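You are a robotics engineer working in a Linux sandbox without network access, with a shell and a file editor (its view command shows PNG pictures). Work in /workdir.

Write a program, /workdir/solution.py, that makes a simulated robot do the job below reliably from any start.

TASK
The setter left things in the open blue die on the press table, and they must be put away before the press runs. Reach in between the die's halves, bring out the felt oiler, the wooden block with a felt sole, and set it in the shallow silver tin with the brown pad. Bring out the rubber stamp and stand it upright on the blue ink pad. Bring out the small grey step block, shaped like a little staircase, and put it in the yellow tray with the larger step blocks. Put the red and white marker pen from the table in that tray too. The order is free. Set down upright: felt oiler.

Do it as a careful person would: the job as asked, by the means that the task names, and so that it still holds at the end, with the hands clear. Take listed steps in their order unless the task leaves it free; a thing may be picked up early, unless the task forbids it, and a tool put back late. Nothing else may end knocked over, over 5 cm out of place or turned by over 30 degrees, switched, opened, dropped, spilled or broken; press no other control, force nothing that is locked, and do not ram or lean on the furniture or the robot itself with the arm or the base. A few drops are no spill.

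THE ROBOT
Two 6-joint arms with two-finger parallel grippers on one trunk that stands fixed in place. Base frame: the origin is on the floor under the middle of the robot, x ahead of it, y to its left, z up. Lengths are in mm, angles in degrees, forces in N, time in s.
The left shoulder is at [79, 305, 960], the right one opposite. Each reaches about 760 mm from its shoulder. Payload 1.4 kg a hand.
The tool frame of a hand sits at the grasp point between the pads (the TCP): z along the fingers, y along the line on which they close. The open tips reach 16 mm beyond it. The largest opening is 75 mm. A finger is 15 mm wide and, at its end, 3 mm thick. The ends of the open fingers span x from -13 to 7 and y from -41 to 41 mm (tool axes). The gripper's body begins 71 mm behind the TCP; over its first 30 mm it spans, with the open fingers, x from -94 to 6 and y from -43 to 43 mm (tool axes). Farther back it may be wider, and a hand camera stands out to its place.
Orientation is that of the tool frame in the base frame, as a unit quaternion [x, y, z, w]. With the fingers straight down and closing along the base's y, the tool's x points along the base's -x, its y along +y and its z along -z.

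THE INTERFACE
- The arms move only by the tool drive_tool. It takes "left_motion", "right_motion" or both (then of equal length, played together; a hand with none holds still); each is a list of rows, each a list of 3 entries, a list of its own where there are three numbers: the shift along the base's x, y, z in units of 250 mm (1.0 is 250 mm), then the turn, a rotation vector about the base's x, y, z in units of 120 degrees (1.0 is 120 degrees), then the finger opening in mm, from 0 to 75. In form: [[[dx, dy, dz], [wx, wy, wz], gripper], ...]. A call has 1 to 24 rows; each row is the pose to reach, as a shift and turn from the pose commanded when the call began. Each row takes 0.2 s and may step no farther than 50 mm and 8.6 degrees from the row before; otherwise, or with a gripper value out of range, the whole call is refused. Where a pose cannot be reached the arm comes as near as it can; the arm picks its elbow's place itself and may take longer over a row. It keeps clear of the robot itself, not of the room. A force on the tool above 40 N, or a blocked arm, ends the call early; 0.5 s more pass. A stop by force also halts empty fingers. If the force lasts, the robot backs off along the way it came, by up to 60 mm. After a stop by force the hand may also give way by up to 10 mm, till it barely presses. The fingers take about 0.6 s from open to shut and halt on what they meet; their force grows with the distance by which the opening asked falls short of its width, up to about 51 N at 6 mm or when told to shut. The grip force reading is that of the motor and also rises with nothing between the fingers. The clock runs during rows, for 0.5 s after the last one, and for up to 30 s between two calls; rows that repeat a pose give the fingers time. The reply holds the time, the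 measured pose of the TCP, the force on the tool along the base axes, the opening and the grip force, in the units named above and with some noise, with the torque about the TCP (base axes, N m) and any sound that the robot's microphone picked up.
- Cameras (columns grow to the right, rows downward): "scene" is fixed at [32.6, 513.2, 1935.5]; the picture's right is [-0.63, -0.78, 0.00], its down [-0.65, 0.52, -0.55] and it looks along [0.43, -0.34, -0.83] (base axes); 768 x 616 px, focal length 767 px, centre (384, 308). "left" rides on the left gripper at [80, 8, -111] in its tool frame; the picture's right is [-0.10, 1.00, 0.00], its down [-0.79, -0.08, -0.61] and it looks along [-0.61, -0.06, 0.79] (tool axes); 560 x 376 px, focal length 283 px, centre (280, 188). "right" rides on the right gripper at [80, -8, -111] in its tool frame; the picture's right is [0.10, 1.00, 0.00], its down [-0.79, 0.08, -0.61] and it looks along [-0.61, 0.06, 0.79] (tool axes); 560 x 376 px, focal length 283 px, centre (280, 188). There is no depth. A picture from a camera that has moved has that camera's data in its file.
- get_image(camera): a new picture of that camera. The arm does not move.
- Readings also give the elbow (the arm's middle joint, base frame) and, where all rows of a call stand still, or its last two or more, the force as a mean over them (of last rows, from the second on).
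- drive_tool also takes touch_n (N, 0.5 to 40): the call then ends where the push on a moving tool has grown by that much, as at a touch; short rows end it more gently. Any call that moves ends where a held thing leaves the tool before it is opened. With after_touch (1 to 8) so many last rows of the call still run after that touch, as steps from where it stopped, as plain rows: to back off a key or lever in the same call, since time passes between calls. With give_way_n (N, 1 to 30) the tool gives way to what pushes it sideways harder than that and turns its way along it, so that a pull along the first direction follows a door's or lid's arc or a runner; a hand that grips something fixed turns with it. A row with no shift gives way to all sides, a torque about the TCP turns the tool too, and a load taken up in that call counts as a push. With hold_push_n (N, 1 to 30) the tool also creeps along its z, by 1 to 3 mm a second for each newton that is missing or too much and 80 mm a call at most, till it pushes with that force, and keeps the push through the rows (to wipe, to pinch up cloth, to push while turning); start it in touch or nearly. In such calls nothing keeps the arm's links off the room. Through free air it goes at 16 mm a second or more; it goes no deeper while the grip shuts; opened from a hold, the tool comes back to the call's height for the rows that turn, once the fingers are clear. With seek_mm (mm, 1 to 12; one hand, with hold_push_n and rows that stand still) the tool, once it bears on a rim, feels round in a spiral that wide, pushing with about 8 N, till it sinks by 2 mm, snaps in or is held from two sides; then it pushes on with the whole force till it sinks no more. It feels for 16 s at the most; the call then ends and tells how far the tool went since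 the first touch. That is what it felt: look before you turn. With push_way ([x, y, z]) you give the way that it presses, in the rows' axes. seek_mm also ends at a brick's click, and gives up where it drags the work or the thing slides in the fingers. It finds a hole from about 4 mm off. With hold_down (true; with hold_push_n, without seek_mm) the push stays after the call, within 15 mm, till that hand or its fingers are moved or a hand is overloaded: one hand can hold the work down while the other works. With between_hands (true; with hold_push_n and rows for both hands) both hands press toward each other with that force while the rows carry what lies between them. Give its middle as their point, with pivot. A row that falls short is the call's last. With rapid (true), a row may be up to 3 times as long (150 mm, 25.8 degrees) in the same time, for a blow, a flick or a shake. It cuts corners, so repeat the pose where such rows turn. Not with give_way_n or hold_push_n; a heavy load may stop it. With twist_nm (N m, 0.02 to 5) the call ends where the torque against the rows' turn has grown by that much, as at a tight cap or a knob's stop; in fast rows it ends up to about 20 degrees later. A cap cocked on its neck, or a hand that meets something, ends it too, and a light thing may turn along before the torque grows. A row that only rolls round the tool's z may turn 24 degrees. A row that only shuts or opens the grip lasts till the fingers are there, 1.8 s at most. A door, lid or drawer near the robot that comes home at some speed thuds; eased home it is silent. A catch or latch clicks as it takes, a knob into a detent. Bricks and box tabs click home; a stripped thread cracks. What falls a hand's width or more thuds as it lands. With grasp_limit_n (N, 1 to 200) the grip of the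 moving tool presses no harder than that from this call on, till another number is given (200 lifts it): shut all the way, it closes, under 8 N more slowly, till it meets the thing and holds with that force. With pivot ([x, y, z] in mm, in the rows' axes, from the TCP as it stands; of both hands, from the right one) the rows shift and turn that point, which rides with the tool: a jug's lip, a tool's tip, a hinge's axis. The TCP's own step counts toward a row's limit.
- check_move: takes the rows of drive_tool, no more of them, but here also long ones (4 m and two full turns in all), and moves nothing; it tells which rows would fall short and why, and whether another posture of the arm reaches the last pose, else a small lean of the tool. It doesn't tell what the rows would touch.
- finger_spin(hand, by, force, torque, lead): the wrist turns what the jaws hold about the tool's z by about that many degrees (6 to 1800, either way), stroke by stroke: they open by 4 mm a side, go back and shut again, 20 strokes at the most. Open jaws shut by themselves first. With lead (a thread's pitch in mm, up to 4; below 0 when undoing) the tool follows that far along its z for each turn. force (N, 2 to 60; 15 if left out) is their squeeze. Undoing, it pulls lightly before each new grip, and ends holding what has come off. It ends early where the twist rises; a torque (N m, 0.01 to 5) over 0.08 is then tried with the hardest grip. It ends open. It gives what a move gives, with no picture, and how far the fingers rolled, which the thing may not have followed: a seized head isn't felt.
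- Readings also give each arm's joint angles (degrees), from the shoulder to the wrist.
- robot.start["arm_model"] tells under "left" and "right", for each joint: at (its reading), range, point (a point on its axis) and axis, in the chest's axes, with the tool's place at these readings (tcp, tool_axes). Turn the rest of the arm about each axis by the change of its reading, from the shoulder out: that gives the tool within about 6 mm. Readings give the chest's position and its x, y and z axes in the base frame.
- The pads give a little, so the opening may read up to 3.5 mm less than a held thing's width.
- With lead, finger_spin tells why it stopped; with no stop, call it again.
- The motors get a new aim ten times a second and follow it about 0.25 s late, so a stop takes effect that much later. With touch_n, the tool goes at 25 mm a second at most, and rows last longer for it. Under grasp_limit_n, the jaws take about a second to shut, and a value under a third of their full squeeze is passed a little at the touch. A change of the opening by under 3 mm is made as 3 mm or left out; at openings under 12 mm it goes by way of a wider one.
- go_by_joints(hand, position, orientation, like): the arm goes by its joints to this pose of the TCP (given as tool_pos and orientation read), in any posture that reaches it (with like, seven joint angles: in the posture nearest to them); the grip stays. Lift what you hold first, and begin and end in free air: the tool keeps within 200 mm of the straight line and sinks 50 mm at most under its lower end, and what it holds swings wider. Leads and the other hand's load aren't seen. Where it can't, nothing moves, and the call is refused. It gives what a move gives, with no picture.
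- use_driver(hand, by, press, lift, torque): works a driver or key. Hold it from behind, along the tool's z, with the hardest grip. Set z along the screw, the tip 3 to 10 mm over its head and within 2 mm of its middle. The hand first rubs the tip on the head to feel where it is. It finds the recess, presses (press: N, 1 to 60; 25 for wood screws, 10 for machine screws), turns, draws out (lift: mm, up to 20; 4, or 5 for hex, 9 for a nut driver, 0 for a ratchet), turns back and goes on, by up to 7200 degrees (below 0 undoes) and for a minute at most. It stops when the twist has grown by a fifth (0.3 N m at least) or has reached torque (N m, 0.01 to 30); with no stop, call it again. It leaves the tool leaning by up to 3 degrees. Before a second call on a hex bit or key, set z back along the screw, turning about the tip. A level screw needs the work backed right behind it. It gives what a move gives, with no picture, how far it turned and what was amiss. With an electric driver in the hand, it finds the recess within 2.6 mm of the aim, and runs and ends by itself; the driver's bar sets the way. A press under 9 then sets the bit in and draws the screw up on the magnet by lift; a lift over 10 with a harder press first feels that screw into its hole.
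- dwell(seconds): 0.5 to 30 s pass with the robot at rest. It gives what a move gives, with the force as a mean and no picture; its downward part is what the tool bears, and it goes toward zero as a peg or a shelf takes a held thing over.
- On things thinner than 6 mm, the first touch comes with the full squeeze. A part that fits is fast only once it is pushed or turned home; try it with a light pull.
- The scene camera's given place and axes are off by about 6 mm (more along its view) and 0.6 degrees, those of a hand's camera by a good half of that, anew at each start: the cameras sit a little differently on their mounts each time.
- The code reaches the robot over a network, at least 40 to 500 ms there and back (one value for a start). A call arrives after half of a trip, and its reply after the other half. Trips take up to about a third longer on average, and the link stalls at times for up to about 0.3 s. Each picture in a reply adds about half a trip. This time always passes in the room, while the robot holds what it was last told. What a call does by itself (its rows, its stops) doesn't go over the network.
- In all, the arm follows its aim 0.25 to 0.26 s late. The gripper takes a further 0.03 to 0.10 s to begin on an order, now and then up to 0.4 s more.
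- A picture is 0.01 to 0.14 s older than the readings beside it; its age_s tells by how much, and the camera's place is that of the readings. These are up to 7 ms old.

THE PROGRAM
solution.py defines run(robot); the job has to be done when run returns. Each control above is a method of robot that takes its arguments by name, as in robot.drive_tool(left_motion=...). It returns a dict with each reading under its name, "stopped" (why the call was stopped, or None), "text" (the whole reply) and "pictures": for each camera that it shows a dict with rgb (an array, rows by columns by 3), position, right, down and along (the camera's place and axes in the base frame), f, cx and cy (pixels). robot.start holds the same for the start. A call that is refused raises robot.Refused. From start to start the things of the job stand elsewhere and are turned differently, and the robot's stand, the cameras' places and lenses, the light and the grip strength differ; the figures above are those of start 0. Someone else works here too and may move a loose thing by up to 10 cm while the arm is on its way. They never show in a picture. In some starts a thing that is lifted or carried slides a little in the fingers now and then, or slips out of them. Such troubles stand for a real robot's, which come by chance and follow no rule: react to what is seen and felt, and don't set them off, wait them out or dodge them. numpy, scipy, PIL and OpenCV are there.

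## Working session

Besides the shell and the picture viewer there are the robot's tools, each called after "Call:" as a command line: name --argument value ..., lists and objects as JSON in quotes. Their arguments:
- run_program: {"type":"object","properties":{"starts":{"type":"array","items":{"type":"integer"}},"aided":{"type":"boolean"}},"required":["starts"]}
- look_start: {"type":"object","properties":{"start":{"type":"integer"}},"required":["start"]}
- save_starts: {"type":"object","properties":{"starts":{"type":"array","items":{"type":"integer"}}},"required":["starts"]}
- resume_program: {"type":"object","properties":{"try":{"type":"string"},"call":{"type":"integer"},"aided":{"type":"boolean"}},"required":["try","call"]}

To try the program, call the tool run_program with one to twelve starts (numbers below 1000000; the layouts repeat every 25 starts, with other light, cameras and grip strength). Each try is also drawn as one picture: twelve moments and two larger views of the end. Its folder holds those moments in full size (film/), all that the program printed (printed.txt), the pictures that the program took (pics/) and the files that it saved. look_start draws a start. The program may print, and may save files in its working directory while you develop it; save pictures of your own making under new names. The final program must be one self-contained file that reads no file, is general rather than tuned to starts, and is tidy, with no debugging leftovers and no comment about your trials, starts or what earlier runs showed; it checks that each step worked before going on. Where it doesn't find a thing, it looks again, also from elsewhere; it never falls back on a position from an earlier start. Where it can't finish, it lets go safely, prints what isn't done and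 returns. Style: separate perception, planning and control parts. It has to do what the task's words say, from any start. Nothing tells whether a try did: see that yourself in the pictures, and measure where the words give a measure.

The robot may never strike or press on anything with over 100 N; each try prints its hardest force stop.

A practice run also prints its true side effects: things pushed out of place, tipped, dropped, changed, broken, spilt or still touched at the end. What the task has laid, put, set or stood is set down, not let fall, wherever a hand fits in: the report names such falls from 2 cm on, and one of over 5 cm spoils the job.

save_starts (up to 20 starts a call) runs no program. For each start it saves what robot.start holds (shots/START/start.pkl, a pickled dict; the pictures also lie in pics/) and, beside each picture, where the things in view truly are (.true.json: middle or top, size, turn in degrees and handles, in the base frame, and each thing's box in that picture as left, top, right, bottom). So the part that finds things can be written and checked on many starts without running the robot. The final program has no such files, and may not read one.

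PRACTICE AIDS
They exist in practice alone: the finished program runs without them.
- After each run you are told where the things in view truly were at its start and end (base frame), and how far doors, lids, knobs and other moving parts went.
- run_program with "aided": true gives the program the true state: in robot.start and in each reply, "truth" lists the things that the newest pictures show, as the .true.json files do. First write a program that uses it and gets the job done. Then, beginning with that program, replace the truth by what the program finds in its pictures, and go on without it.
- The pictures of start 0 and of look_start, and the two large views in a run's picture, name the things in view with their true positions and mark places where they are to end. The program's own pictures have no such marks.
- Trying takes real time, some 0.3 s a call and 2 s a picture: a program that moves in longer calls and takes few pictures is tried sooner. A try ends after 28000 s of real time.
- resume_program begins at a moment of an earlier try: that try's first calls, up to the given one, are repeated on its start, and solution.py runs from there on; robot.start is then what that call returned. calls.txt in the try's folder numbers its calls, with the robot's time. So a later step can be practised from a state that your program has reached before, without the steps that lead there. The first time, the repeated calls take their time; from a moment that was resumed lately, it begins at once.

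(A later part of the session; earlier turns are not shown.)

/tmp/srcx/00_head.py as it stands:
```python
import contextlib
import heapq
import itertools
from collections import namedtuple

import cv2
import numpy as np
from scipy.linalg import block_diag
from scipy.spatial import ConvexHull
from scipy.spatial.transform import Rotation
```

View /workdir/dev/a.png

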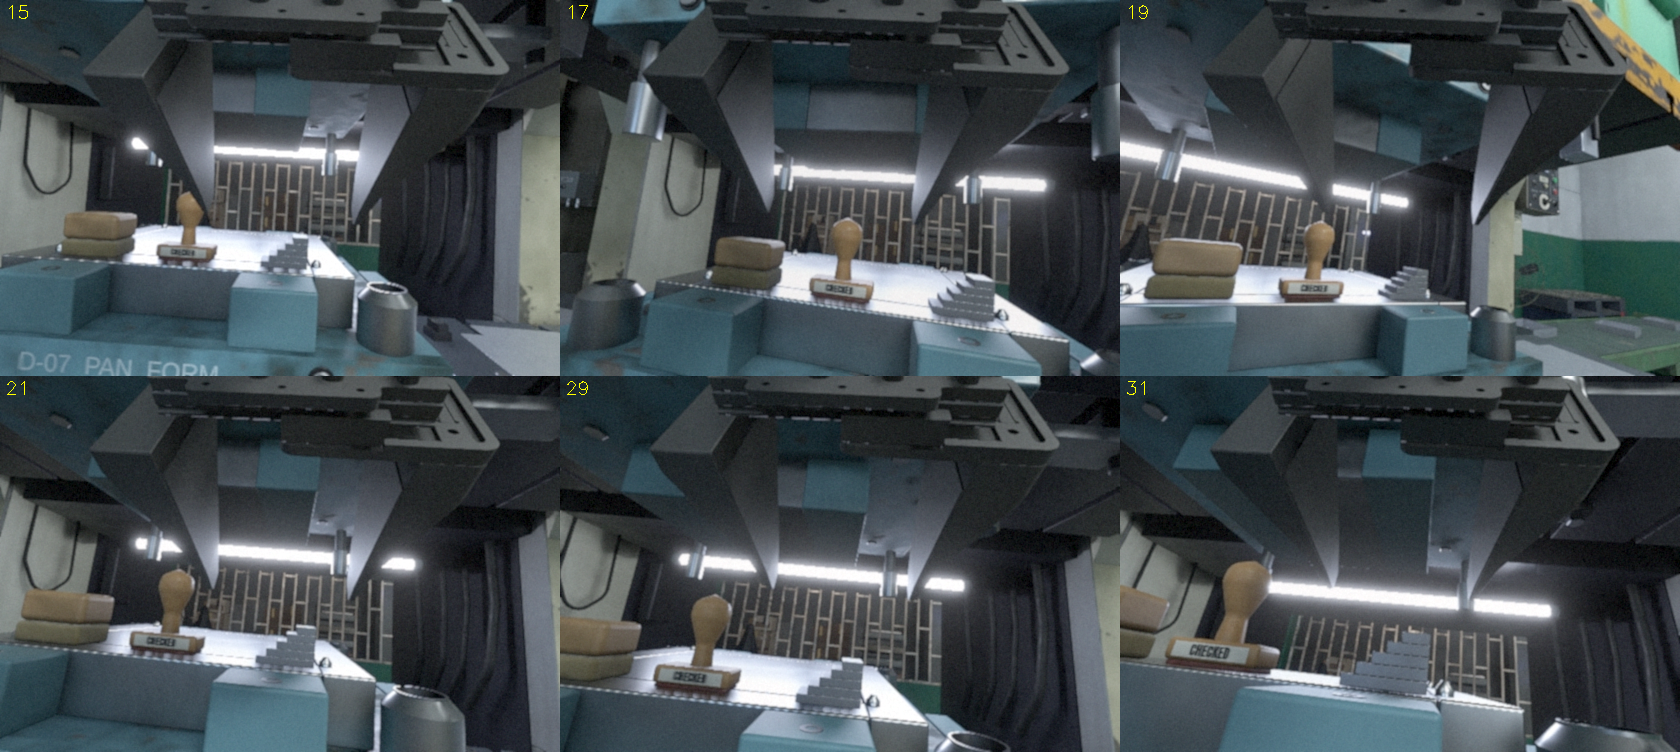

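```bash
cd /workdir; wc -l src/*; cat src/00_head.py src/10_geometry.py src/20_models.py
```

```text
    12 src/00_head.py
   262 src/10_geometry.py
   230 src/20_models.py
    76 src/30_kinematics.py
   342 src/40_perception.py
   236 src/45_search.py
   262 src/47_eyes.py
   318 src/50_planning.py
   195 src/60_control.py
   369 src/70_task.py
  2302 total
import contextlib
import copy
import heapq
import itertools
from collections import namedtuple

import cv2
import numpy as np
from scipy.linalg import block_diag
from scipy.spatial import ConvexHull
from scipy.spatial.transform import Rotation

# ----------------------------------------------------------------------------
# Geometry: poses, convex solids and the bodies made of them (mm, degrees)
# ----------------------------------------------------------------------------

AHEAD, LEFT, UP = np.eye(3)
LAYERS = ("edge cosine", "edge sine", "tan", "yellow", "red", "blue", "teal",
          "grey", "white", "black", "busy", "plain")


def turn(vector):
    """The rotation matrix of a rotation vector."""
    return cv2.Rodrigues(np.radians(np.asarray(vector, float)))[0]


def turn_vector(matrix):
    """The rotation vector of a rotation matrix."""
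    return np.degrees(Rotation.from_matrix(np.array(matrix)).as_rotvec())


def turns(axis, angles):
    """The rotation matrices for many angles about one axis."""
    cross = np.cross(np.eye(3), axis)
    angles = np.radians(angles)[..., None, None]
    return np.eye(3) + np.sin(angles) * cross + (1 - np.cos(angles)) * (cross @ cross)


def angle_about(axis, start, end):
    """The turn about the axis that brings the direction start to end."""
    flat = (start * end).sum(-1) - (start @ axis) * (end @ axis)
    return np.degrees(np.arctan2(np.cross(start, end) @ axis, flat))


def rotated(matrices, vectors):
    return (matrices @ vectors[..., None])[..., 0]


def about_z(angle):
    return turns(UP, angle)


def unit(vector):
    return vector / np.maximum(np.linalg.norm(vector, axis=-1, keepdims=True), 1e-9)


def heading(vector):
    return float(np.degrees(np.arctan2(vector[1], vector[0])))


def wrapped(angle, period=360.0):
    return (angle + period / 2) % period - period / 2


def ramp(value, low, high):
    return np.clip((value - low) / (high - low), 0, 1)


def grid(*axes):
    """All combinations of the given values, one in each row."""
    return np.stack(np.meshgrid(*axes, indexing="ij"), -1).reshape(-1, len(axes)).astype(float)


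class Pose:
    """A place p and an orientation R, or whole arrays of them."""

    def __init__(self, p=(0, 0, 0), R=np.eye(3)):
        p, R = np.asarray(p, float), np.asarray(R, float)
        many = np.broadcast_shapes(p.shape[:-1], R.shape[:-2])
        self.p, self.R = np.broadcast_to(p, many + (3,)), np.broadcast_to(R, many + (3, 3))

    @staticmethod
    def joined(poses):
        return Pose(np.vstack([pose.p.reshape(-1, 3) for pose in poses]),
                    np.vstack([pose.R.reshape(-1, 3, 3) for pose in poses]))

    def __len__(self):
        return len(self.p)

    def __getitem__(self, index):
        return Pose(self.p[index], self.R[index])

    def __matmul__(self, other):
        return Pose(self.p + rotated(self.R, other.p), self.R @ other.R)

    def inverse(self):
        back = self.R.swapaxes(-1, -2)
        return Pose(-rotated(back, self.p), back)

    def outward(self, points):
        points = np.asarray(points, float)
        if points.ndim == 1:
            return rotated(self.R, points) + self.p
        return points @ self.R.swapaxes(-1, -2) + self.p[..., None, :]

    def inward(self, points):
        return (np.asarray(points, float) - self.p) @ self.R

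    def shifted(self, shift):
        return Pose(self.p + shift, self.R)

    def offset(self, other):
        """The shift and the turn that lead from this pose to the other."""
        return other.p - self.p, turn_vector(other.R @ self.R.T)

    def apart(self, other):
        """The distance and the angle between this pose and the other."""
        return tuple(np.linalg.norm(part, axis=-1) for part in self.offset(other))


class Solid:
    """A convex part with the name of its paint (None: it is not looked for)."""

    def __init__(self, points, paint=None, creases=False):
        points = np.asarray(points, float)
        hull = ConvexHull(points)
        self.points, self.paint, self.creases = points[hull.vertices], paint, creases
        self.low, self.high = points.min(0), points.max(0)
        self.middle = (self.low + self.high) / 2
        self.radius = np.linalg.norm(self.points - self.middle, axis=1).max()
        planes = np.unique(hull.equations.round(5) + 0.0, axis=0).astype(np.float32)
        self.normals, self.offsets = planes[:, :3].copy(), planes[:, 3:].copy()
        ends, sides = [], []
        for face, (corners, neighbours) in enumerate(zip(hull.simplices, hull.neighbors)):
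            for k, other in enumerate(neighbours):
                pair = hull.equations[[face, other], :3]
                if other > face and pair[0] @ pair[1] < 0.9999:
                    ends.append(points[np.delete(corners, k)])
                    sides.append(pair)
        self.edge_ends, self.edge_sides = np.array(ends), np.array(sides)

    def distance(self, points):
        """A lower bound of each point's distance from the solid; below 0 inside it."""
        return (self.normals @ points.T + self.offsets).max(0)

    def entry(self, eye, points, swell=0.0):
        """The share of the way from the eye to each point at which the solid is met."""
        start = self.normals @ eye[:, None] + self.offsets - swell
        rate = self.normals @ (points - eye).T
        rate[np.abs(rate) < 1e-9] = 1e-9
        share = -start / rate
        enter = np.where(rate < 0, share, 0.0).max(0).clip(0)
        leave = np.where(rate > 0, share, np.inf).min(0)
        return np.where(enter < leave, enter, np.inf)


def box(x, y, z, paint=None, bevel=0.0, creases=False):
    """A box between the given limits, with rounded edges if bevel is given."""
    low, high = np.sort(np.array([x, y, z], float), axis=1).T
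    signs = grid((-1, 1), (-1, 1), (-1, 1))
    corners = (low + high) / 2 + signs * ((high - low) / 2 - bevel)
    if bevel:
        ways = unit(grid((0, 1), (0, 1), (0, 1))[1:])
        corners = (corners[:, None] + bevel * signs[:, None] * ways).reshape(-1, 3)
    return Solid(corners, paint, creases)


def lathe(profile, paint=None, at=(0, 0, 0), axis=2, sides=16):
    """A solid of revolution from (place along the axis, radius) pairs."""
    angles = np.arange(sides) * 2 * np.pi / sides
    points = np.array([(r * np.cos(a), r * np.sin(a), h) for h, r in profile for a in angles])
    return Solid(np.roll(points, (axis + 1) % 3, axis=1) + at, paint)


def walls(foot, top, height, thickness, paint, corner):
    """The walls and corner posts of an open box; foot and top are its outer half sizes."""
    spans = np.c_[np.subtract(foot, corner + 1), np.add(top, 1)]
    solids = [box(x * spans[0], y * spans[1], np.add(height, (-1, 1))) for x, y in grid((-1, 1), (-1, 1))]
    for axis, sign in itertools.product((0, 1), (-1, 1)):
        points = []
        for half, z in ((foot, height[0]), (top, height[1])):
            for inset, end in itertools.product((0, thickness), (-1, 1)):
                point = [0, 0, z]
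                point[axis] = sign * (half[axis] - inset)
                point[1 - axis] = end * (half[1 - axis] - corner)
                points.append(point)
        solids.append(Solid(points, paint))
    return solids


class Shape:
    """A rigid set of solids, with points spread along the edges of the painted ones."""

    def __init__(self, name, solids, spacing=2.0):
        self.name, self.solids = name, solids
        self.corners = np.vstack([solid.points for solid in solids])
        self.middle = (self.corners.min(0) + self.corners.max(0)) / 2
        self.radius = np.linalg.norm(self.corners - self.middle, axis=1).max()
        marks = []
        for solid in (solid for solid in solids if solid.paint):
            for (start, end), sides in zip(solid.edge_ends, solid.edge_sides):
                count = max(1, round(np.linalg.norm(end - start) / spacing))
                marks += [(start + (k + 0.5) / count * (end - start), unit(end - start), sides,
                           solid.middle, LAYERS.index(solid.paint), solid.creases) for k in range(count)]
        if marks:
            columns = [np.array(column) for column in zip(*marks)]
            self.points, self.tangents, self.sides, self.cores, self.layers, self.creases = columns
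            self.seams = self._find_seams()

    def unpainted(self):
        """The same shape, to be told by its edges alone."""
        shape = copy.copy(self)
        shape.layers = np.full_like(self.layers, LAYERS.index("plain"))
        return shape

    def _find_seams(self):
        """Which points of edges lie where two solids meet flush; they keep their outer side only."""
        def inside(first, second):
            probes = self.points + first * self.sides[:, 0] + second * self.sides[:, 1]
            return np.any([solid.distance(probes) < 0 for solid in self.solids], axis=0)

        seams = self.creases & (inside(0.4, -0.4) | inside(-0.4, 0.4)) & ~inside(0.4, 0.4)
        self.sides[seams] = self.sides[seams, inside(0.4, -0.4)[seams].astype(int)][:, None]
        return seams


class Body:
    """A shape at a pose."""

    def __init__(self, shape, pose):
        self.shape, self.pose = shape, pose

    @property
    def middle(self):
        return self.pose.outward(self.shape.middle)

    @property
    def corners(self):
        return self.pose.outward(self.shape.corners)

    @property
    def cores(self):
        return self.pose.outward([solid.middle for solid in self.shape.solids])

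    def distance(self, points, beyond=60.0):
        """How far each point is from the body, up to the given limit."""
        def box_distance(low, high):
            return np.maximum(np.float32(low)[:, None] - local, local - np.float32(high)[:, None]).max(0)

        gaps = np.full(len(points), beyond, np.float32)
        local = np.float32(self.pose.R.T) @ np.float32(points).T - np.float32(self.pose.p @ self.pose.R)[:, None]
        near = np.flatnonzero(box_distance(self.shape.corners.min(0), self.shape.corners.max(0)) < beyond)
        if len(near):
            local, least = np.take(local, near, axis=1), gaps[near]
            low, high = local.min(1) - beyond, local.max(1) + beyond
            for solid in self.shape.solids:
                if (solid.low < high).all() and (solid.high > low).all():
                    close = np.flatnonzero(box_distance(solid.low, solid.high) < least)
                    least[close] = np.minimum(least[close], solid.distance(np.take(local, close, axis=1).T))
            gaps[near] = least
        return gaps

    def entry(self, eye, points, swell=0.0):
        """The share of the way from the eye to each point at which the body is met."""
        eye, points = self.pose.inward(eye), self.pose.inward(points)
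        ways = unit(points - eye)
        shares = np.full(len(points), np.inf)
        for solid in self.shape.solids:
            offset = solid.middle - eye
            near = offset @ offset - (ways @ offset) ** 2 < (solid.radius + 2 * abs(swell)) ** 2
            if near.any():
                shares[near] = np.minimum(shares[near], solid.entry(eye, points[near], swell))
        return shares


# ----------------------------------------------------------------------------
# Models: the shapes of the press, the loose things and the hand
# ----------------------------------------------------------------------------

TABLE_HEIGHT = 900.0
TABLE_EDGE = -303.0
DIE_HEIGHT = 210.0
SLOTS = (-780, -592, -404, -214, 152, 340, 528, 716)
SLOT_WIDTH = 28.0
FULL_OPENING = 75.0


def press_shape():
    """The press; its origin is on the table, under the front face of the die."""
    solids = [
        box((TABLE_EDGE, 700), (-1100, 1100), (-600, 0)),
        box((TABLE_EDGE, TABLE_EDGE + 0.5), (-800, 800), (-0.5, 0), "plain"),
        box((TABLE_EDGE - 35, TABLE_EDGE), (-1100, 1100), (-600, -60)),
        box((-12, 480), (-360, 300), (0, 20)),
        box((5, 455), (-178, 210), (20, 120)),
        box((0, 460), (-250, 250), (120, 159), "teal", creases=True),
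        box((55.5, 405), (-183, 183), (159, DIE_HEIGHT), "plain", creases=True),
        box((108, 356), (-64, 64), (388, 447.5), "plain", creases=True),
        box((0, 460), (-250, 250), (448, 486), "teal", creases=True),
        box((15, 445), (-235, 235), (486, 580)),
        box((-72, 600), (-600, 600), (580, 1000)),
        box((-5, 60), (280, 465), (0, 75)),
    ]
    solids += [box((TABLE_EDGE + 2, -15), (y - SLOT_WIDTH / 2, y + SLOT_WIDTH / 2), (-1, 0.2),
                   "black") for y in SLOTS]
    for side in (-1, 1):
        solids += [
            box((5, 56), (side * 67, side * 140), (159, 208.3), "teal", creases=True),
            box((108, 356), (side * 64, side * 130.5), (388, 447.5), "teal", creases=True),
            lathe([(159, 26), (197, 26), (208, 17)], "plain", (34.5, side * 207.5, 0)),
            lathe([(349, 16.4), (400, 16.4), (448, 14)], "plain", (35, side * 207.5, 0)),
            lathe([(349, 15), (400, 15), (448, 13)], "plain", (425, side * 207.5, 0)),
            box((81, 92), (side * 143, side * 153), (210, 220)),
        ]
    return Shape("press", solids, spacing=4.0)


def stand_shape():
    """The robot's own base plate and its camera pole."""
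    return Shape("stand", [box((-120, 150), (-430, 430), (800, 893)),
                           box((-160, 10), (-50, 50), (893, 1600))])


def hand_shape(gap, mirror):
    """What the hand's camera sees of its gripper; mirror is 1 on the left, -1 on the right."""
    solids = [box((-94, 6), (-46, 46), (-101, -70)),
              box((-4, 6), (mirror * (gap / 2 - 36), mirror * (gap / 2 + 24)), (-72, -63))]
    tip = [(6, 0, 16), (6, 2, 15), (-1, 0, 16), (-1, 2, 15)]
    knee = [(9, 0, -12), (6, 8, -12), (-21, 0, -12), (-21, 8, -12)]
    root = [(15, 0, -66), (6, 25, -50), (6, 25, -66), (-58, 0, -66), (-58, 25, -66)]
    solids += [Solid((np.array(part) + (0, gap / 2, 0)) * (1, side, 1))
               for side in (-1, 1) for part in (tip + knee, knee + root)]
    return Shape("hand", solids)


# the edges of the open left gripper that its camera sees
FINGER_LINES = np.array([
    [(-3.6, -36.5, 11.7), (-44.2, -36.5, -46.0)], [(-4.6, 36.3, 12.6), (-40.2, 37.5, -31.1)],
    [(6.5, -40.0, 14.4), (5.2, -46.1, -12.4)], [(5.6, 40.1, 13.8), (5.6, 44.1, -8.9)],
    [(5.3, -46.9, -14.3), (5.8, -61.0, -49.0)], [(5.4, 45.1, -12.4), (5.9, 58.3, -45.0)],
    [(5.1, -37.7, 9.5), (5.2, -42.4, -60.4)], [(5.3, 38.9, 9.6), (5.4, 40.9, -60.4)],
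    [(5.6, -63.0, -61.2), (-12.0, -59.8, -67.7)], [(5.8, 6.5, -63.5), (5.5, 26.3, -63.3)],
])


def hand_balls(gap):
    """Balls (x, y, z, radius) that fill the hand and its camera, in the tool frame."""
    rows = ((14, 2, -3), (5, 2.5, -12), (-5, 3.5, -24), (-17, 5, -38),
            (-30, 7, -52), (-44, 10, -70), (-59, 12, -82))
    balls = [(x, side * (gap / 2 + r), z, r) for z, r, far in rows for side in (-1, 1)
             for x in np.linspace(7 - r, far, 2 + int(-far / 22))]
    balls += [(x, y, -90, 21) for x in (-14, -44, -74) for y in (-26, 0, 26)]
    balls += [(-44, 0, z, 31) for z in (-125, -165)]
    balls += [(x, 0, -120, 12) for x in (0, 20, 40, 60)]
    return np.array(balls + [(88, side * 8, -122, 22) for side in (-1, 1)], float)


def stairs(length, height, paint):
    tread, rise = length / 6, height / 5
    return [box((k * tread - length / 2, length / 2), (-16, 16), (k * rise, (k + 1) * rise),
                paint, creases=True) for k in range(5)]


def pinches(point, axis, step=5.0):
    """Tool poses at a point that close along the axis, from all the way round."""
    axis = unit(np.array(axis, float))
    ahead = unit(np.cross(axis, np.cross(-UP if abs(axis[2]) < 1 else AHEAD, axis)))
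    first = np.array([np.c_[np.cross(way, ahead), way, ahead] for way in (axis, -axis)])
    return Pose.joined([Pose(point, turns(axis, np.arange(0, 360, step)) @ R) for R in first])


def side_pinches(point, axis):
    """Finely graded, shallow grips from the side, for a thing at the end of the arm's reach."""
    poses = pinches(point, axis, 2.5)
    return poses[np.abs(poses.R[:, 2, 2]) < 0.2] @ Pose((0, 0, -5))


def low_pinches(along, lean, radius, opening):
    """Grips across a rod that lies along x, with the lower fingertip just on the table."""
    poses = pinches((along, 0, radius), turns(AHEAD, lean)[1])
    poses = poses[poses.R[:, 2, 2] < -0.75]
    tips = hand_balls(opening)[:8]
    sunk = (tips[:, 3] - poses.outward(tips[:, :3])[..., 2]).max(1) + 1
    return poses.shifted((sunk / poses.R[:, 2, 2])[:, None] * poses.R[..., 2])


# Grips in a thing's frame: where the open tool goes, where it is once the thing has settled
# between the fingers, the width there, a cost, and how far the fingers are open.
Grips = namedtuple("Grips", "poses holds widths costs opening")


def chosen_grips(grips, chosen):
    return Grips(*[column[chosen] for column in grips[:-1]], grips.opening)


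def grip_table(opening, sets, tilts=(0,), yaws=(0,), backs=(0,)):
    """Grips from sets of (tool poses, width, cost), each also askew and shallower by the given amounts."""
    poses = Pose.joined([each[0] for each in sets])[:, None]
    widths, costs = (np.concatenate([[each[k]] * len(each[0]) for each in sets]) for k in (1, 2))
    tilt, yaw, back = grid(tilts, yaws, backs).T
    retreat = Pose(-back[:, None] * UP)
    return Grips(Pose.joined([poses @ Pose(R=turns(AHEAD, tilt) @ about_z(yaw)) @ retreat]),
                 Pose.joined([poses @ retreat]), widths.repeat(len(back)),
                 np.add.outer(costs, (np.abs(tilt) + np.abs(yaw)) / 4 + back / 2).ravel(), opening)


class Kind(Shape):
    """A loose thing: its shape, the ways it can lie and the ways it can be gripped.

    key is the paint, if any, that gives its first solid away. soles are the directions that
    can point down, each with the turn after which the thing looks the same again.
    grips holds the usual ones, then those for a thing that lies in a tight place.
    """

    def __init__(self, name, solids, key, soles, grips=(), squeeze=40.0):
        super().__init__(name, solids)
        self.key, self.squeeze = key, squeeze
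        self.rests = [(self.resting_on(sole), period) for sole, period in soles]
        skin = np.vstack([self.corners, self.points])
        self.skin = skin[np.unique(skin // 9, axis=0, return_index=True)[1]]
        self.grips = [chosen_grips(table, self._fitting(table)) for table in grips]

    def _fitting(self, grips):
        """Which grips keep the open hand clear of the thing itself."""
        balls = hand_balls(grips.opening)
        gaps = Body(self, Pose()).distance(grips.poses.outward(balls[:, :3]).reshape(-1, 3))
        return (gaps.reshape(len(grips.poses), -1) - balls[:, 3]).min(1) > 3

    def resting_on(self, sole):
        """The pose in which the thing lies on the origin with that direction down."""
        sole = unit(np.array(sole, float))
        axis = unit(np.cross(sole, -UP)) if abs(sole[2]) < 1 else AHEAD
        R = turns(axis, np.degrees(np.arccos(-sole[2])))
        return Pose([*-(R @ self.middle)[:2], -(self.corners @ R[2]).min()], R)


DOWN = (0, 0, -1)
PRESS = press_shape()
STAND = Body(stand_shape(), Pose())
ASKEW = {"tilts": (-15, 0, 15), "yaws": (-20, 0, 20), "backs": (0, 6)}
OILER = Kind(
    "felt oiler",
    [box((-30, 30), (-22.5, 22.5), (0, 18.3), "tan", 3),
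     box((-30, 30), (-22.5, 22.5), (18.3, 46), "tan", 4)],
    "tan", [(DOWN, 180), ((0, 1, 0), 360), ((1, 0, 0), 360), ((0, 0, 1), 180)],
    [grip_table(FULL_OPENING, [(pinches((0, 0, 23), UP), 46, 6)] + [
        grip for axis, width, cost in ((AHEAD, 60, 2), (LEFT, 45, 0)) for grip in (
            (pinches((0, 0, 24), axis), width, cost), (pinches((0, 0, 30), axis), width, cost + 2.5),
            (side_pinches((0, 0, 33), axis), width, cost + 4.5))]),
     grip_table(72, [(pinches((0, 0, 23), axis, 10), width, 0)
                     for axis, width in ((AHEAD, 60), (LEFT, 45), (UP, 46))], **ASKEW)])
STAMP = Kind(
    "rubber stamp",
    [lathe([(32, 6), (55, 15.4), (62, 16.5), (68, 15.3), (74, 10.5), (77.5, 3)], "tan"),
     lathe([(12, 8.6), (42, 7.2)], "tan"),
     box((-30.5, 30.5), (-15.5, 15.5), (4, 16), "tan", creases=True),
     box((-29, 29), (-14, 14), (0, 6), "plain")],
    "tan", [(DOWN, 180), ((0, 1, 0), 360), ((1, 0, 0.31), 360)],
    [grip_table(68, [(pinches((0, 0, 58), about_z(angle)[0]), 32, 0) for angle in range(0, 180, 15)]
                + [(side_pinches((0, 0, 61), about_z(angle)[0]), 32, 2) for angle in range(0, 180, 5)]),
     grip_table(50, [(pinches((0, 0, 59), about_z(angle)[0], 10), 32, 0) for angle in range(0, 180, 10)],
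                backs=(0, 3, 6))])
BLOCK = Kind(
    "small step block", stairs(51, 34, "plain"), None,
    [(DOWN, 360), ((0, 1, 0), 360), ((0, -1, 0), 360), ((1, 0, 0), 360), ((-0.8, 0, 1), 360)],
    [grip_table(70, [(pinches((8.5, across, 24), AHEAD, 3), 34, 3 + abs(across) / 3) for across in (-7, 0, 7)]
                + [(pinches((16, across, 17), UP), 34, abs(across) / 3) for across in (-5, 0, 5)]
                + [(pinches((8, 0, 18), LEFT), 32, 0)]),
     grip_table(62, [(pinches(point, axis, 10), width, 0) for across in (-7, 0, 7)
                     for point, axis, width in (((6, across, 22), AHEAD, 38), ((16, across, 17), UP, 34))]
                + [(pinches((along, 0, height), LEFT, 10), 32, 0)
                   for along, height in ((8, 18), (14, 24), (0, 9), (16, 10))], **ASKEW)],
    squeeze=200.0)
PEN = Kind(
    "marker pen",
    [lathe([(20, 10), (64, 10), (67.5, 8)], "red", (0, 0, 9), axis=0),
     lathe([(-60, 9), (20, 9)], "white", (0, 0, 9), axis=0),
     lathe([(-67.5, 8.5), (-60, 8.5)], "red", (0, 0, 9), axis=0)],
    "red", [(DOWN, 360)],
    [grip_table(opening, [(low_pinches(along, lean, 9, opening), 18, (lean / 10) ** 2 + abs(along) / 10)
                          for lean in range(-most, most + 1, 5) for along in range(-most, most + 1, 15)])
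     for opening, most in ((38, 30), (30, 45))],
    squeeze=30.0)
TIN = Kind(
    "oil tin",
    [box((-56.4, 56.4), (-40.8, 40.8), (0, 10.5), "tan"),
     *walls((60, 45), (60, 45), (0, 16), 2, "plain", 8)],
    "tan", [(DOWN, 180)])
INK_PAD = Kind(
    "ink pad",
    [box((-48, 48), (-29, 29), (13, 14), "blue"),
     box((-55, 55), (-36, 36), (0, 13), "plain"),
     box((-55, 55), (37, 108), (0, 9), "plain")],
    "blue", [(DOWN, 360)])
TRAY = Kind(
    "yellow tray",
    [box((-76, 76), (-106, 106), (0, 4)),
     *walls((77, 107), (80, 110), (0, 75), 4, "yellow", 10)],
    "yellow", [(DOWN, 180)])
LARGE_BLOCK = Kind("large step block", stairs(60, 40, "grey"), "grey", [(DOWN, 360)])
CARRIED = (BLOCK, PEN, OILER, STAMP)
IN_DIE = (BLOCK, OILER, STAMP)
LOOSE = (TRAY, INK_PAD, TIN, PEN, OILER, STAMP, BLOCK)
```

```bash
cd /workdir; cat src/40_perception.py
```

```text
# ----------------------------------------------------------------------------
# Perception: laying the models' outlines over the pictures
# ----------------------------------------------------------------------------

# hue, the saturations over which the paint fades in and out, and its width
HUES = {
    "tan": (70, (0.10, 0.22), (0.62, 0.80), 0.08),
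    "yellow": (80, (0.42, 0.65), (3, 4), 0.18),
    "red": (32, (0.20, 0.40), (3, 4), 0.15),
    "blue": (246, (0.18, 0.33), (3, 4), 0.08),
    "teal": (217, (0.08, 0.20), (0.45, 0.60), 0.07),
}
CHROMA = np.float32([[1, -1, 0], [1, 1, -2]]).T / np.float32([2, 6]) ** 0.5
BLURS = (6.0, 3.0, 1.5)


def blurred(image, sigma):
    return cv2.GaussianBlur(image, (0, 0), sigma)


class Guess:
    """A pose with the ways in which it may be off.

    Each twist is a shift and a turn; value tells how much of each is applied.
    """

    def __init__(self, pose, twists=(), covariance=()):
        self.start, self.twists = pose, np.reshape(twists, (-1, 6))
        self.covariance = np.reshape(covariance, (len(self.twists),) * 2)
        self.value = np.zeros(len(self.twists))

    @staticmethod
    def around(pose, spreads, axes=np.eye(3)):
        """Free along and about the given axes, by the six spreads that are not 0."""
        spreads = np.array(spreads, float)
        free = spreads > 0
        return Guess(pose, np.kron(np.eye(2), axes.T)[free], np.diag(spreads[free] ** 2))

    @property
    def pose(self):
        twist = self.value @ self.twists
        return Pose(self.start.p + twist[:3], turn(twist[3:]) @ self.start.R)

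    def motion(self, points):
        """How the points move with each freedom: points by 3 by freedoms."""
        arms = np.radians(points - self.pose.p)[:, None]
        return (self.twists[:, :3] + np.cross(self.twists[:, 3:], arms)).swapaxes(1, 2)


class Picture:
    """An image with its camera, its edges and a likelihood map for each paint."""

    def __init__(self, shot):
        self.f, self.centre = shot["f"], np.array([shot["cx"], shot["cy"]]) - 0.5
        self.size = np.array(shot["rgb"].shape[1::-1])
        self.camera = Pose(shot["position"], np.array([shot[k] for k in ("right", "down", "along")]).T)
        self.blind = np.zeros(self.size[::-1], np.uint8)
        self.rgb = shot["rgb"].astype(np.float32)
        logs = blurred(np.log(self.rgb + 8), 0.7)
        light, chroma = logs.mean(2), logs @ CHROMA
        some = chroma[::4, ::4].reshape(-1, 2)
        chroma -= np.median(some[np.argsort((some ** 2).sum(1))[:len(some) // 2]], axis=0)
        self.tones = np.dstack([light, 1.5 * chroma])
        self.glare = cv2.erode(light, np.ones((2, 2), np.uint8)) > 5.3
        self.layers = self._layers(light, blurred(chroma, 0.8))
        self._soft = {}

    def _layers(self, light, chroma):
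        dx, dy = (cv2.Sobel(self.tones, -1, *order, scale=1 / 8) for order in ((1, 0), (0, 1)))
        xx, yy, xy = (dx * dx).sum(2), (dy * dy).sum(2), (dx * dy).sum(2)
        self.grain = max(0.012, 1.5 * np.median(xx + yy) ** 0.5)
        power = xx + yy + self.grain ** 2
        layers = [(xx - yy) / power, 2 * xy / power]
        for hue, rise, fall, width in HUES.values():
            along, off = np.moveaxis(chroma @ about_z(hue)[:2, :2].astype(np.float32), 2, 0)
            layers.append(ramp(along, *rise) * (1 - ramp(along, *fall))
                          * np.exp(-0.5 * (off / width) ** 2))
        grey = 1 - ramp(np.linalg.norm(chroma, axis=2), 0.2, 0.45)
        small = cv2.resize(light, None, fx=0.125, fy=0.125, interpolation=cv2.INTER_AREA)
        lighter = light - cv2.resize(blurred(small, 4), tuple(self.size))
        layers += [grey * (1 - ramp(light, 5.35, 5.5)), grey * ramp(lighter, 0.15, 0.5),
                   ramp(-lighter, 0.2, 0.7), np.hypot(*layers[:2]), 0 * grey]
        return np.array(layers, np.float32)

    def project(self, points):
        local = self.camera.inward(points)
        return self.centre + self.f * local[..., :2] / np.maximum(local[..., 2:], 1e-3)

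    def depth(self, points):
        return self.camera.inward(points)[..., 2]

    def ray(self, pixel):
        return self.camera.R @ np.r_[(np.asarray(pixel) - self.centre) / self.f, 1]

    def shows(self, points):
        """Which points lie in the picture, outside the part that the robot covers."""
        pixels = self.project(points)
        inside = ((pixels > 3) & (pixels < self.size - 4)).all(-1) & (self.depth(points) > 30)
        column, row = pixels[inside].round().astype(int).T
        inside[inside] = self.blind[row, column] == 0
        return inside

    def at(self, image, points):
        """The values of an image of the picture's size where the points appear."""
        column, row = self.project(points).round().clip(0, self.size - 1).astype(int).T
        return image[row, column]

    def cover(self, points, margin):
        """Ignore the part of the picture that the hull of the points covers."""
        hull = cv2.convexHull(self.project(points).clip(-3000, 3000).astype(np.int32))
        cv2.fillConvexPoly(self.blind, hull, 1)
        cv2.polylines(self.blind, [hull], True, 1, 2 * margin + 1)
        self._soft = {}

    def read(self, layers, pixels, blur=0.0):
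        """The values of the given layers at the pixels; 0 beyond the picture."""
        if blur not in self._soft:
            soft = self.layers * (self.blind == 0)
            soft = np.array([blurred(layer, blur) for layer in soft]) if blur else soft
            self._soft[blur] = np.pad(soft, ((0, 0), (1, 1), (1, 1))).ravel()
        width, height = self.size + 2
        column = (pixels[..., 0] + 1.5).clip(0, width - 1).astype(np.int32)
        row = (pixels[..., 1] + 1.5).clip(0, height - 1).astype(np.int32)
        return self._soft[blur][(layers * height + row) * width + column]

    def hidden(self, points, bodies):
        hidden = np.zeros(len(points), bool)
        for body in bodies:
            rest = np.flatnonzero(~hidden)
            hidden[rest] = body.entry(self.camera.p, points[rest], -0.35) < 1
        return hidden

    def sees(self, points, bodies):
        """Which points the picture shows, with none of the bodies before them."""
        seen = self.shows(points)
        seen[seen] = ~self.hidden(points[seen], bodies)
        return seen

    def changes(self, earlier, points):
        """How much the picture differs around each point from an earlier one of the same view."""
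        difference = np.log((blurred(self.rgb, 1.2) + 20) / (blurred(earlier.rgb, 1.2) + 20))
        difference = np.linalg.norm(difference - np.median(difference, axis=(0, 1)), axis=2)
        return self.at(blurred(difference * ((self.blind | earlier.blind) == 0), 4), points)


class Outline:
    """Points on the visible edges of a shape, in its own frame.

    cores are points on the inner side of the edges, rim tells the silhouette from
    the creases and the faint seams, and share is the part of the whole outline that is in view.
    """

    def __init__(self, guess, points, tangents, cores, paints, rim, seams=False, share=1.0):
        self.guess, self.points, self.tangents, self.cores = guess, points, tangents, cores
        self.paints, self.rim, self.share = paints, rim, share
        self.weights = 1.0 + rim - 0.6 * seams

    def __len__(self):
        return len(self.points)

    @staticmethod
    def of_shape(picture, shape, guess, screens=(), most=300):
        pose = guess.pose
        facing = (shape.sides * (pose.inward(picture.camera.p) - shape.points)[:, None]).sum(2) > 0
        rim = facing[:, 0] != facing[:, 1]
        near = picture.depth(pose.outward(shape.points)) < 1.3 * picture.f
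        chosen = np.flatnonzero(rim | (shape.creases & facing.all(1) & (near | ~shape.seams)))
        points = pose.outward(shape.points[chosen])
        own = ~picture.hidden(points, [Body(shape, pose)])
        chosen, points = chosen[own], points[own]
        seen = picture.shows(points)
        seen[seen] = ~picture.hidden(points[seen] + 3 * UP, screens)
        tops = rim & (facing & (shape.sides @ pose.R[2] > 0.999)).any(1)
        clear = seen & ~(tops[chosen] & picture.at(picture.glare, points))
        chosen, pixels = chosen[clear], picture.project(points[clear])
        for cell in (2, 3, 4, 6, 8, 12, 16):
            kept = np.unique((pixels // cell) @ (1, 4096), return_index=True)[1]
            if len(kept) <= most:
                break
        chosen = chosen[kept]
        return Outline(guess, shape.points[chosen], shape.tangents[chosen], shape.cores[chosen],
                       shape.layers[chosen], rim[chosen], shape.seams[chosen],
                       seen.mean() if len(seen) else 0.0)

    @staticmethod
    def of_lines(lines, count=20):
        shares = np.linspace(0, 1, count)[:, None, None]
        points = (lines[:, 0] + shares * (lines[:, 1] - lines[:, 0])).reshape(-1, 3)
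        tangents = np.tile(unit(lines[:, 1] - lines[:, 0]), (count, 1))
        return Outline(Guess(Pose()), points, tangents, points,
                       np.full(len(points), LAYERS.index("plain")), np.zeros(len(points), bool))

    def drawn(self, picture):
        """The points in the room, their pixels, the outward normals and the cores' pixels."""
        pose = self.guess.pose
        points = pose.outward(self.points)
        pixels, cores = picture.project(points), picture.project(pose.outward(self.cores))
        normals = unit(picture.project(points + self.tangents @ pose.R.T) - pixels)[:, ::-1] * (-1, 1)
        normals[((pixels - cores) * normals).sum(1) < 0] *= -1
        return points, pixels, normals, cores

    def probes(self, picture, blur):
        """Where to read which layer, and with what weight, to tell how well it lies."""
        _, pixels, normals, cores = self.drawn(picture)
        room = ((pixels - cores) * normals).sum(1, keepdims=True)
        inside = pixels - normals * np.minimum(1 + blur, room)
        nx, ny = normals.T
        zero = np.zeros(len(self), int)
        return (np.array([zero, zero + 1, self.paints, self.paints, self.paints]),
                np.array([pixels, pixels, inside, (pixels + cores) / 2, pixels + normals * (1 + blur)]),
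                np.array([nx * nx - ny * ny, 2 * nx * ny, zero + 0.4, zero + 0.3, self.rim * -0.6]))

    def contrast(self, picture):
        """From 0 to 1: how much of the outline lies on edges."""
        if len(self) < 12:
            return 0.0
        layers, pixels, weights = self.probes(picture, 1.5)
        normals = self.drawn(picture)[2]
        edges = np.max([(picture.read(layers[:2], pixels[:2] + step * normals) * weights[:2]).sum(0)
                        for step in (-0.8, 0, 0.8)], axis=0).clip(0)
        return float(np.average(edges, weights=self.weights))

    def distinctness(self, picture, shifts):
        """For each shift of a grey thing: how well it lies on edges, rather than among them."""
        points, pixels, normals, _ = self.drawn(picture)
        layers, probes, signs = self.probes(picture, 1.5)
        layers[2:], signs = LAYERS.index("grey"), np.float32(signs)
        moves = (picture.project(points[::8] + shifts[:, None]) - pixels[::8]).repeat(8, 1)
        probes = np.float32(probes) + np.float32(moves[:, None, :len(self)])
        on, *beside = ((picture.read(layers[:2], probes[:, :2] + np.float32(step * normals), 1.0)
                        * signs[:2]).sum(1) for step in (0, -3, 3))
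        paint = (picture.read(layers[2:], probes[:, 2:], 1.0) * signs[2:]).sum(1).mean(1)
        return np.average(on - 0.35 * np.clip(beside, 0, 1).sum(0), 1, self.weights) + 0.4 * paint

    def quality(self, picture):
        """The same, less if the paints are wrong; glare or a label may hide a third of each."""
        painted = self.paints != LAYERS.index("plain")
        if not painted.any():
            return self.contrast(picture)
        layers, pixels, _ = self.probes(picture, 1.5)
        found = picture.read(layers[2:4], pixels[2:4]).mean(0)
        for paint in np.unique(self.paints):
            chosen = self.paints == paint
            found[chosen] = np.sort(found[chosen])[chosen.sum() // 3:].mean()
        return self.contrast(picture) * float(0.2 + 0.8 * ramp(found[painted].mean(), 0, 0.7))


class Fit:
    """Moves a camera and some outlines, each within its freedoms, onto a picture's edges."""

    def __init__(self, picture, camera, outlines):
        self.picture, self.camera = picture, camera
        self.outlines = [outline for outline in outlines if len(outline)]
        self.guesses = [camera] + [outline.guess for outline in self.outlines]
        self.ends = np.cumsum([len(guess.value) for guess in self.guesses])
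        self.prior = np.linalg.inv(block_diag(*[guess.covariance for guess in self.guesses]))

    @property
    def value(self):
        return np.concatenate([guess.value for guess in self.guesses])

    @value.setter
    def value(self, value):
        for guess, part in zip(self.guesses, np.split(value, self.ends[:-1])):
            guess.value = part
        self.picture.camera = self.camera.pose

    def _linearised(self):
        """Pixels, normals, pixels per mm, and how the pixels move with the freedoms."""
        picture, parts = self.picture, []
        for k, outline in enumerate(self.outlines):
            points, pixels, normals, _ = outline.drawn(picture)
            motion = np.zeros((len(points), 3, self.ends[-1]))
            motion[..., :self.ends[0]] = -self.camera.motion(points)
            motion[..., self.ends[k]:self.ends[k + 1]] = outline.guess.motion(points)
            scale, axes = picture.f / picture.depth(points), picture.camera.R.T
            lens = axes[:2] - ((pixels - picture.centre) / picture.f)[..., None] * axes[2]
            parts.append((pixels, normals, scale, scale[:, None, None] * lens @ motion))
        return [np.concatenate(column) for column in zip(*parts)]

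    def coarse(self, blurs=BLURS, most=4000):
        """Scatter trial poses over the blurred picture and keep the best; gives its score."""
        random = np.random.default_rng(0)
        start = self.value
        _, normals, _, slopes = self._linearised()
        across = (normals[..., None] * slopes).sum(1)
        sharpness = across.T @ across / len(across)
        best, earlier = start[None], self.prior
        for blur in blurs:
            layers, pixels, weights = (np.concatenate(column, axis=1) for column in zip(
                *[outline.probes(self.picture, blur) for outline in self.outlines]))
            later = self.prior + sharpness / blur ** 2
            for information in (earlier, later):
                cells = np.sqrt(np.linalg.det(later) / np.linalg.det(information))
                count = int(np.clip(12 * cells, most / 16, most))
                noise = random.normal(size=(count, len(start))) @ np.linalg.inv(
                    np.linalg.cholesky(information))
                trials = np.vstack([best, best[np.arange(count) % len(best)] + noise])
                moves = np.float32(slopes @ (trials - start).T).transpose(2, 0, 1)
                read = self.picture.read(layers, np.float32(pixels) + moves[:, None], blur)
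                scores = (read * np.float32(weights)).sum((1, 2)) / len(normals)
                scores -= 0.002 * ((trials @ self.prior) * trials).sum(1)
                best = trials[np.argsort(-scores)[:8]]
            earlier = later
        self.value = best[0]
        return scores.max()

    def _edges(self, pixels, normals, reach):
        """The likeliest edge across each outline point, and how clear it is."""
        picture, steps = self.picture, np.arange(-reach - 1, reach + 1.01, 0.5)
        line = pixels[:, None] + steps[:, None] * normals[:, None]
        tones = np.mean([cv2.remap(picture.tones, np.float32(line + side * normals[:, None, ::-1] * (-1, 1)),
                                   None, cv2.INTER_LINEAR, borderMode=cv2.BORDER_REPLICATE)
                         for side in (-1.5, 0, 1.5)], axis=0)
        slope = np.linalg.norm(tones[:, 2:] - tones[:, :-2], axis=2)
        before, peak, after = slope[:, :-2], slope[:, 1:-1], slope[:, 2:]
        steps, line = steps[2:-2], line[:, 2:-2]
        paints, rim = (np.concatenate([getattr(outline, name) for outline in self.outlines])[:, None]
                       for name in ("paints", "rim"))
        border = (picture.read(paints, line - 2 * normals[:, None])
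                  - picture.read(paints, line + 2 * normals[:, None])).clip(0) * rim
        clarity = (peak >= np.maximum(before, after)) * peak / (peak + 3 * picture.grain) * (1 + 2 * border)
        at = np.arange(len(pixels)), (clarity * np.exp(-(steps / reach) ** 2)).argmax(1)
        bend = np.minimum(before[at] - 2 * peak[at] + after[at], -1e-6)
        offsets = steps[at[1]] + (0.25 * (before[at] - after[at]) / bend).clip(-0.5, 0.5)
        return pixels + offsets[:, None] * normals, clarity[at]

    def fine(self, reaches=(5, 4, 3, 2)):
        """Pull the outlines onto the nearest edges; gives the covariance that is left."""
        for reach in reaches:
            edges, clarity = self._edges(*self._linearised()[:2], reach)
            for _ in range(2):
                pixels, normals, scale, slopes = self._linearised()
                misses = ((edges - pixels) * normals).sum(1)
                across = (normals[..., None] * slopes).sum(1)
                weights = clarity / (1 + (3 * misses / reach) ** 2) / (4 + 2 * scale ** 2)
                information = self.prior + across.T @ (across * weights[:, None])
                self.value = self.value + np.linalg.solve(
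                    information, across.T @ (weights * misses) - self.prior @ self.value)
        return np.linalg.inv(information)
```

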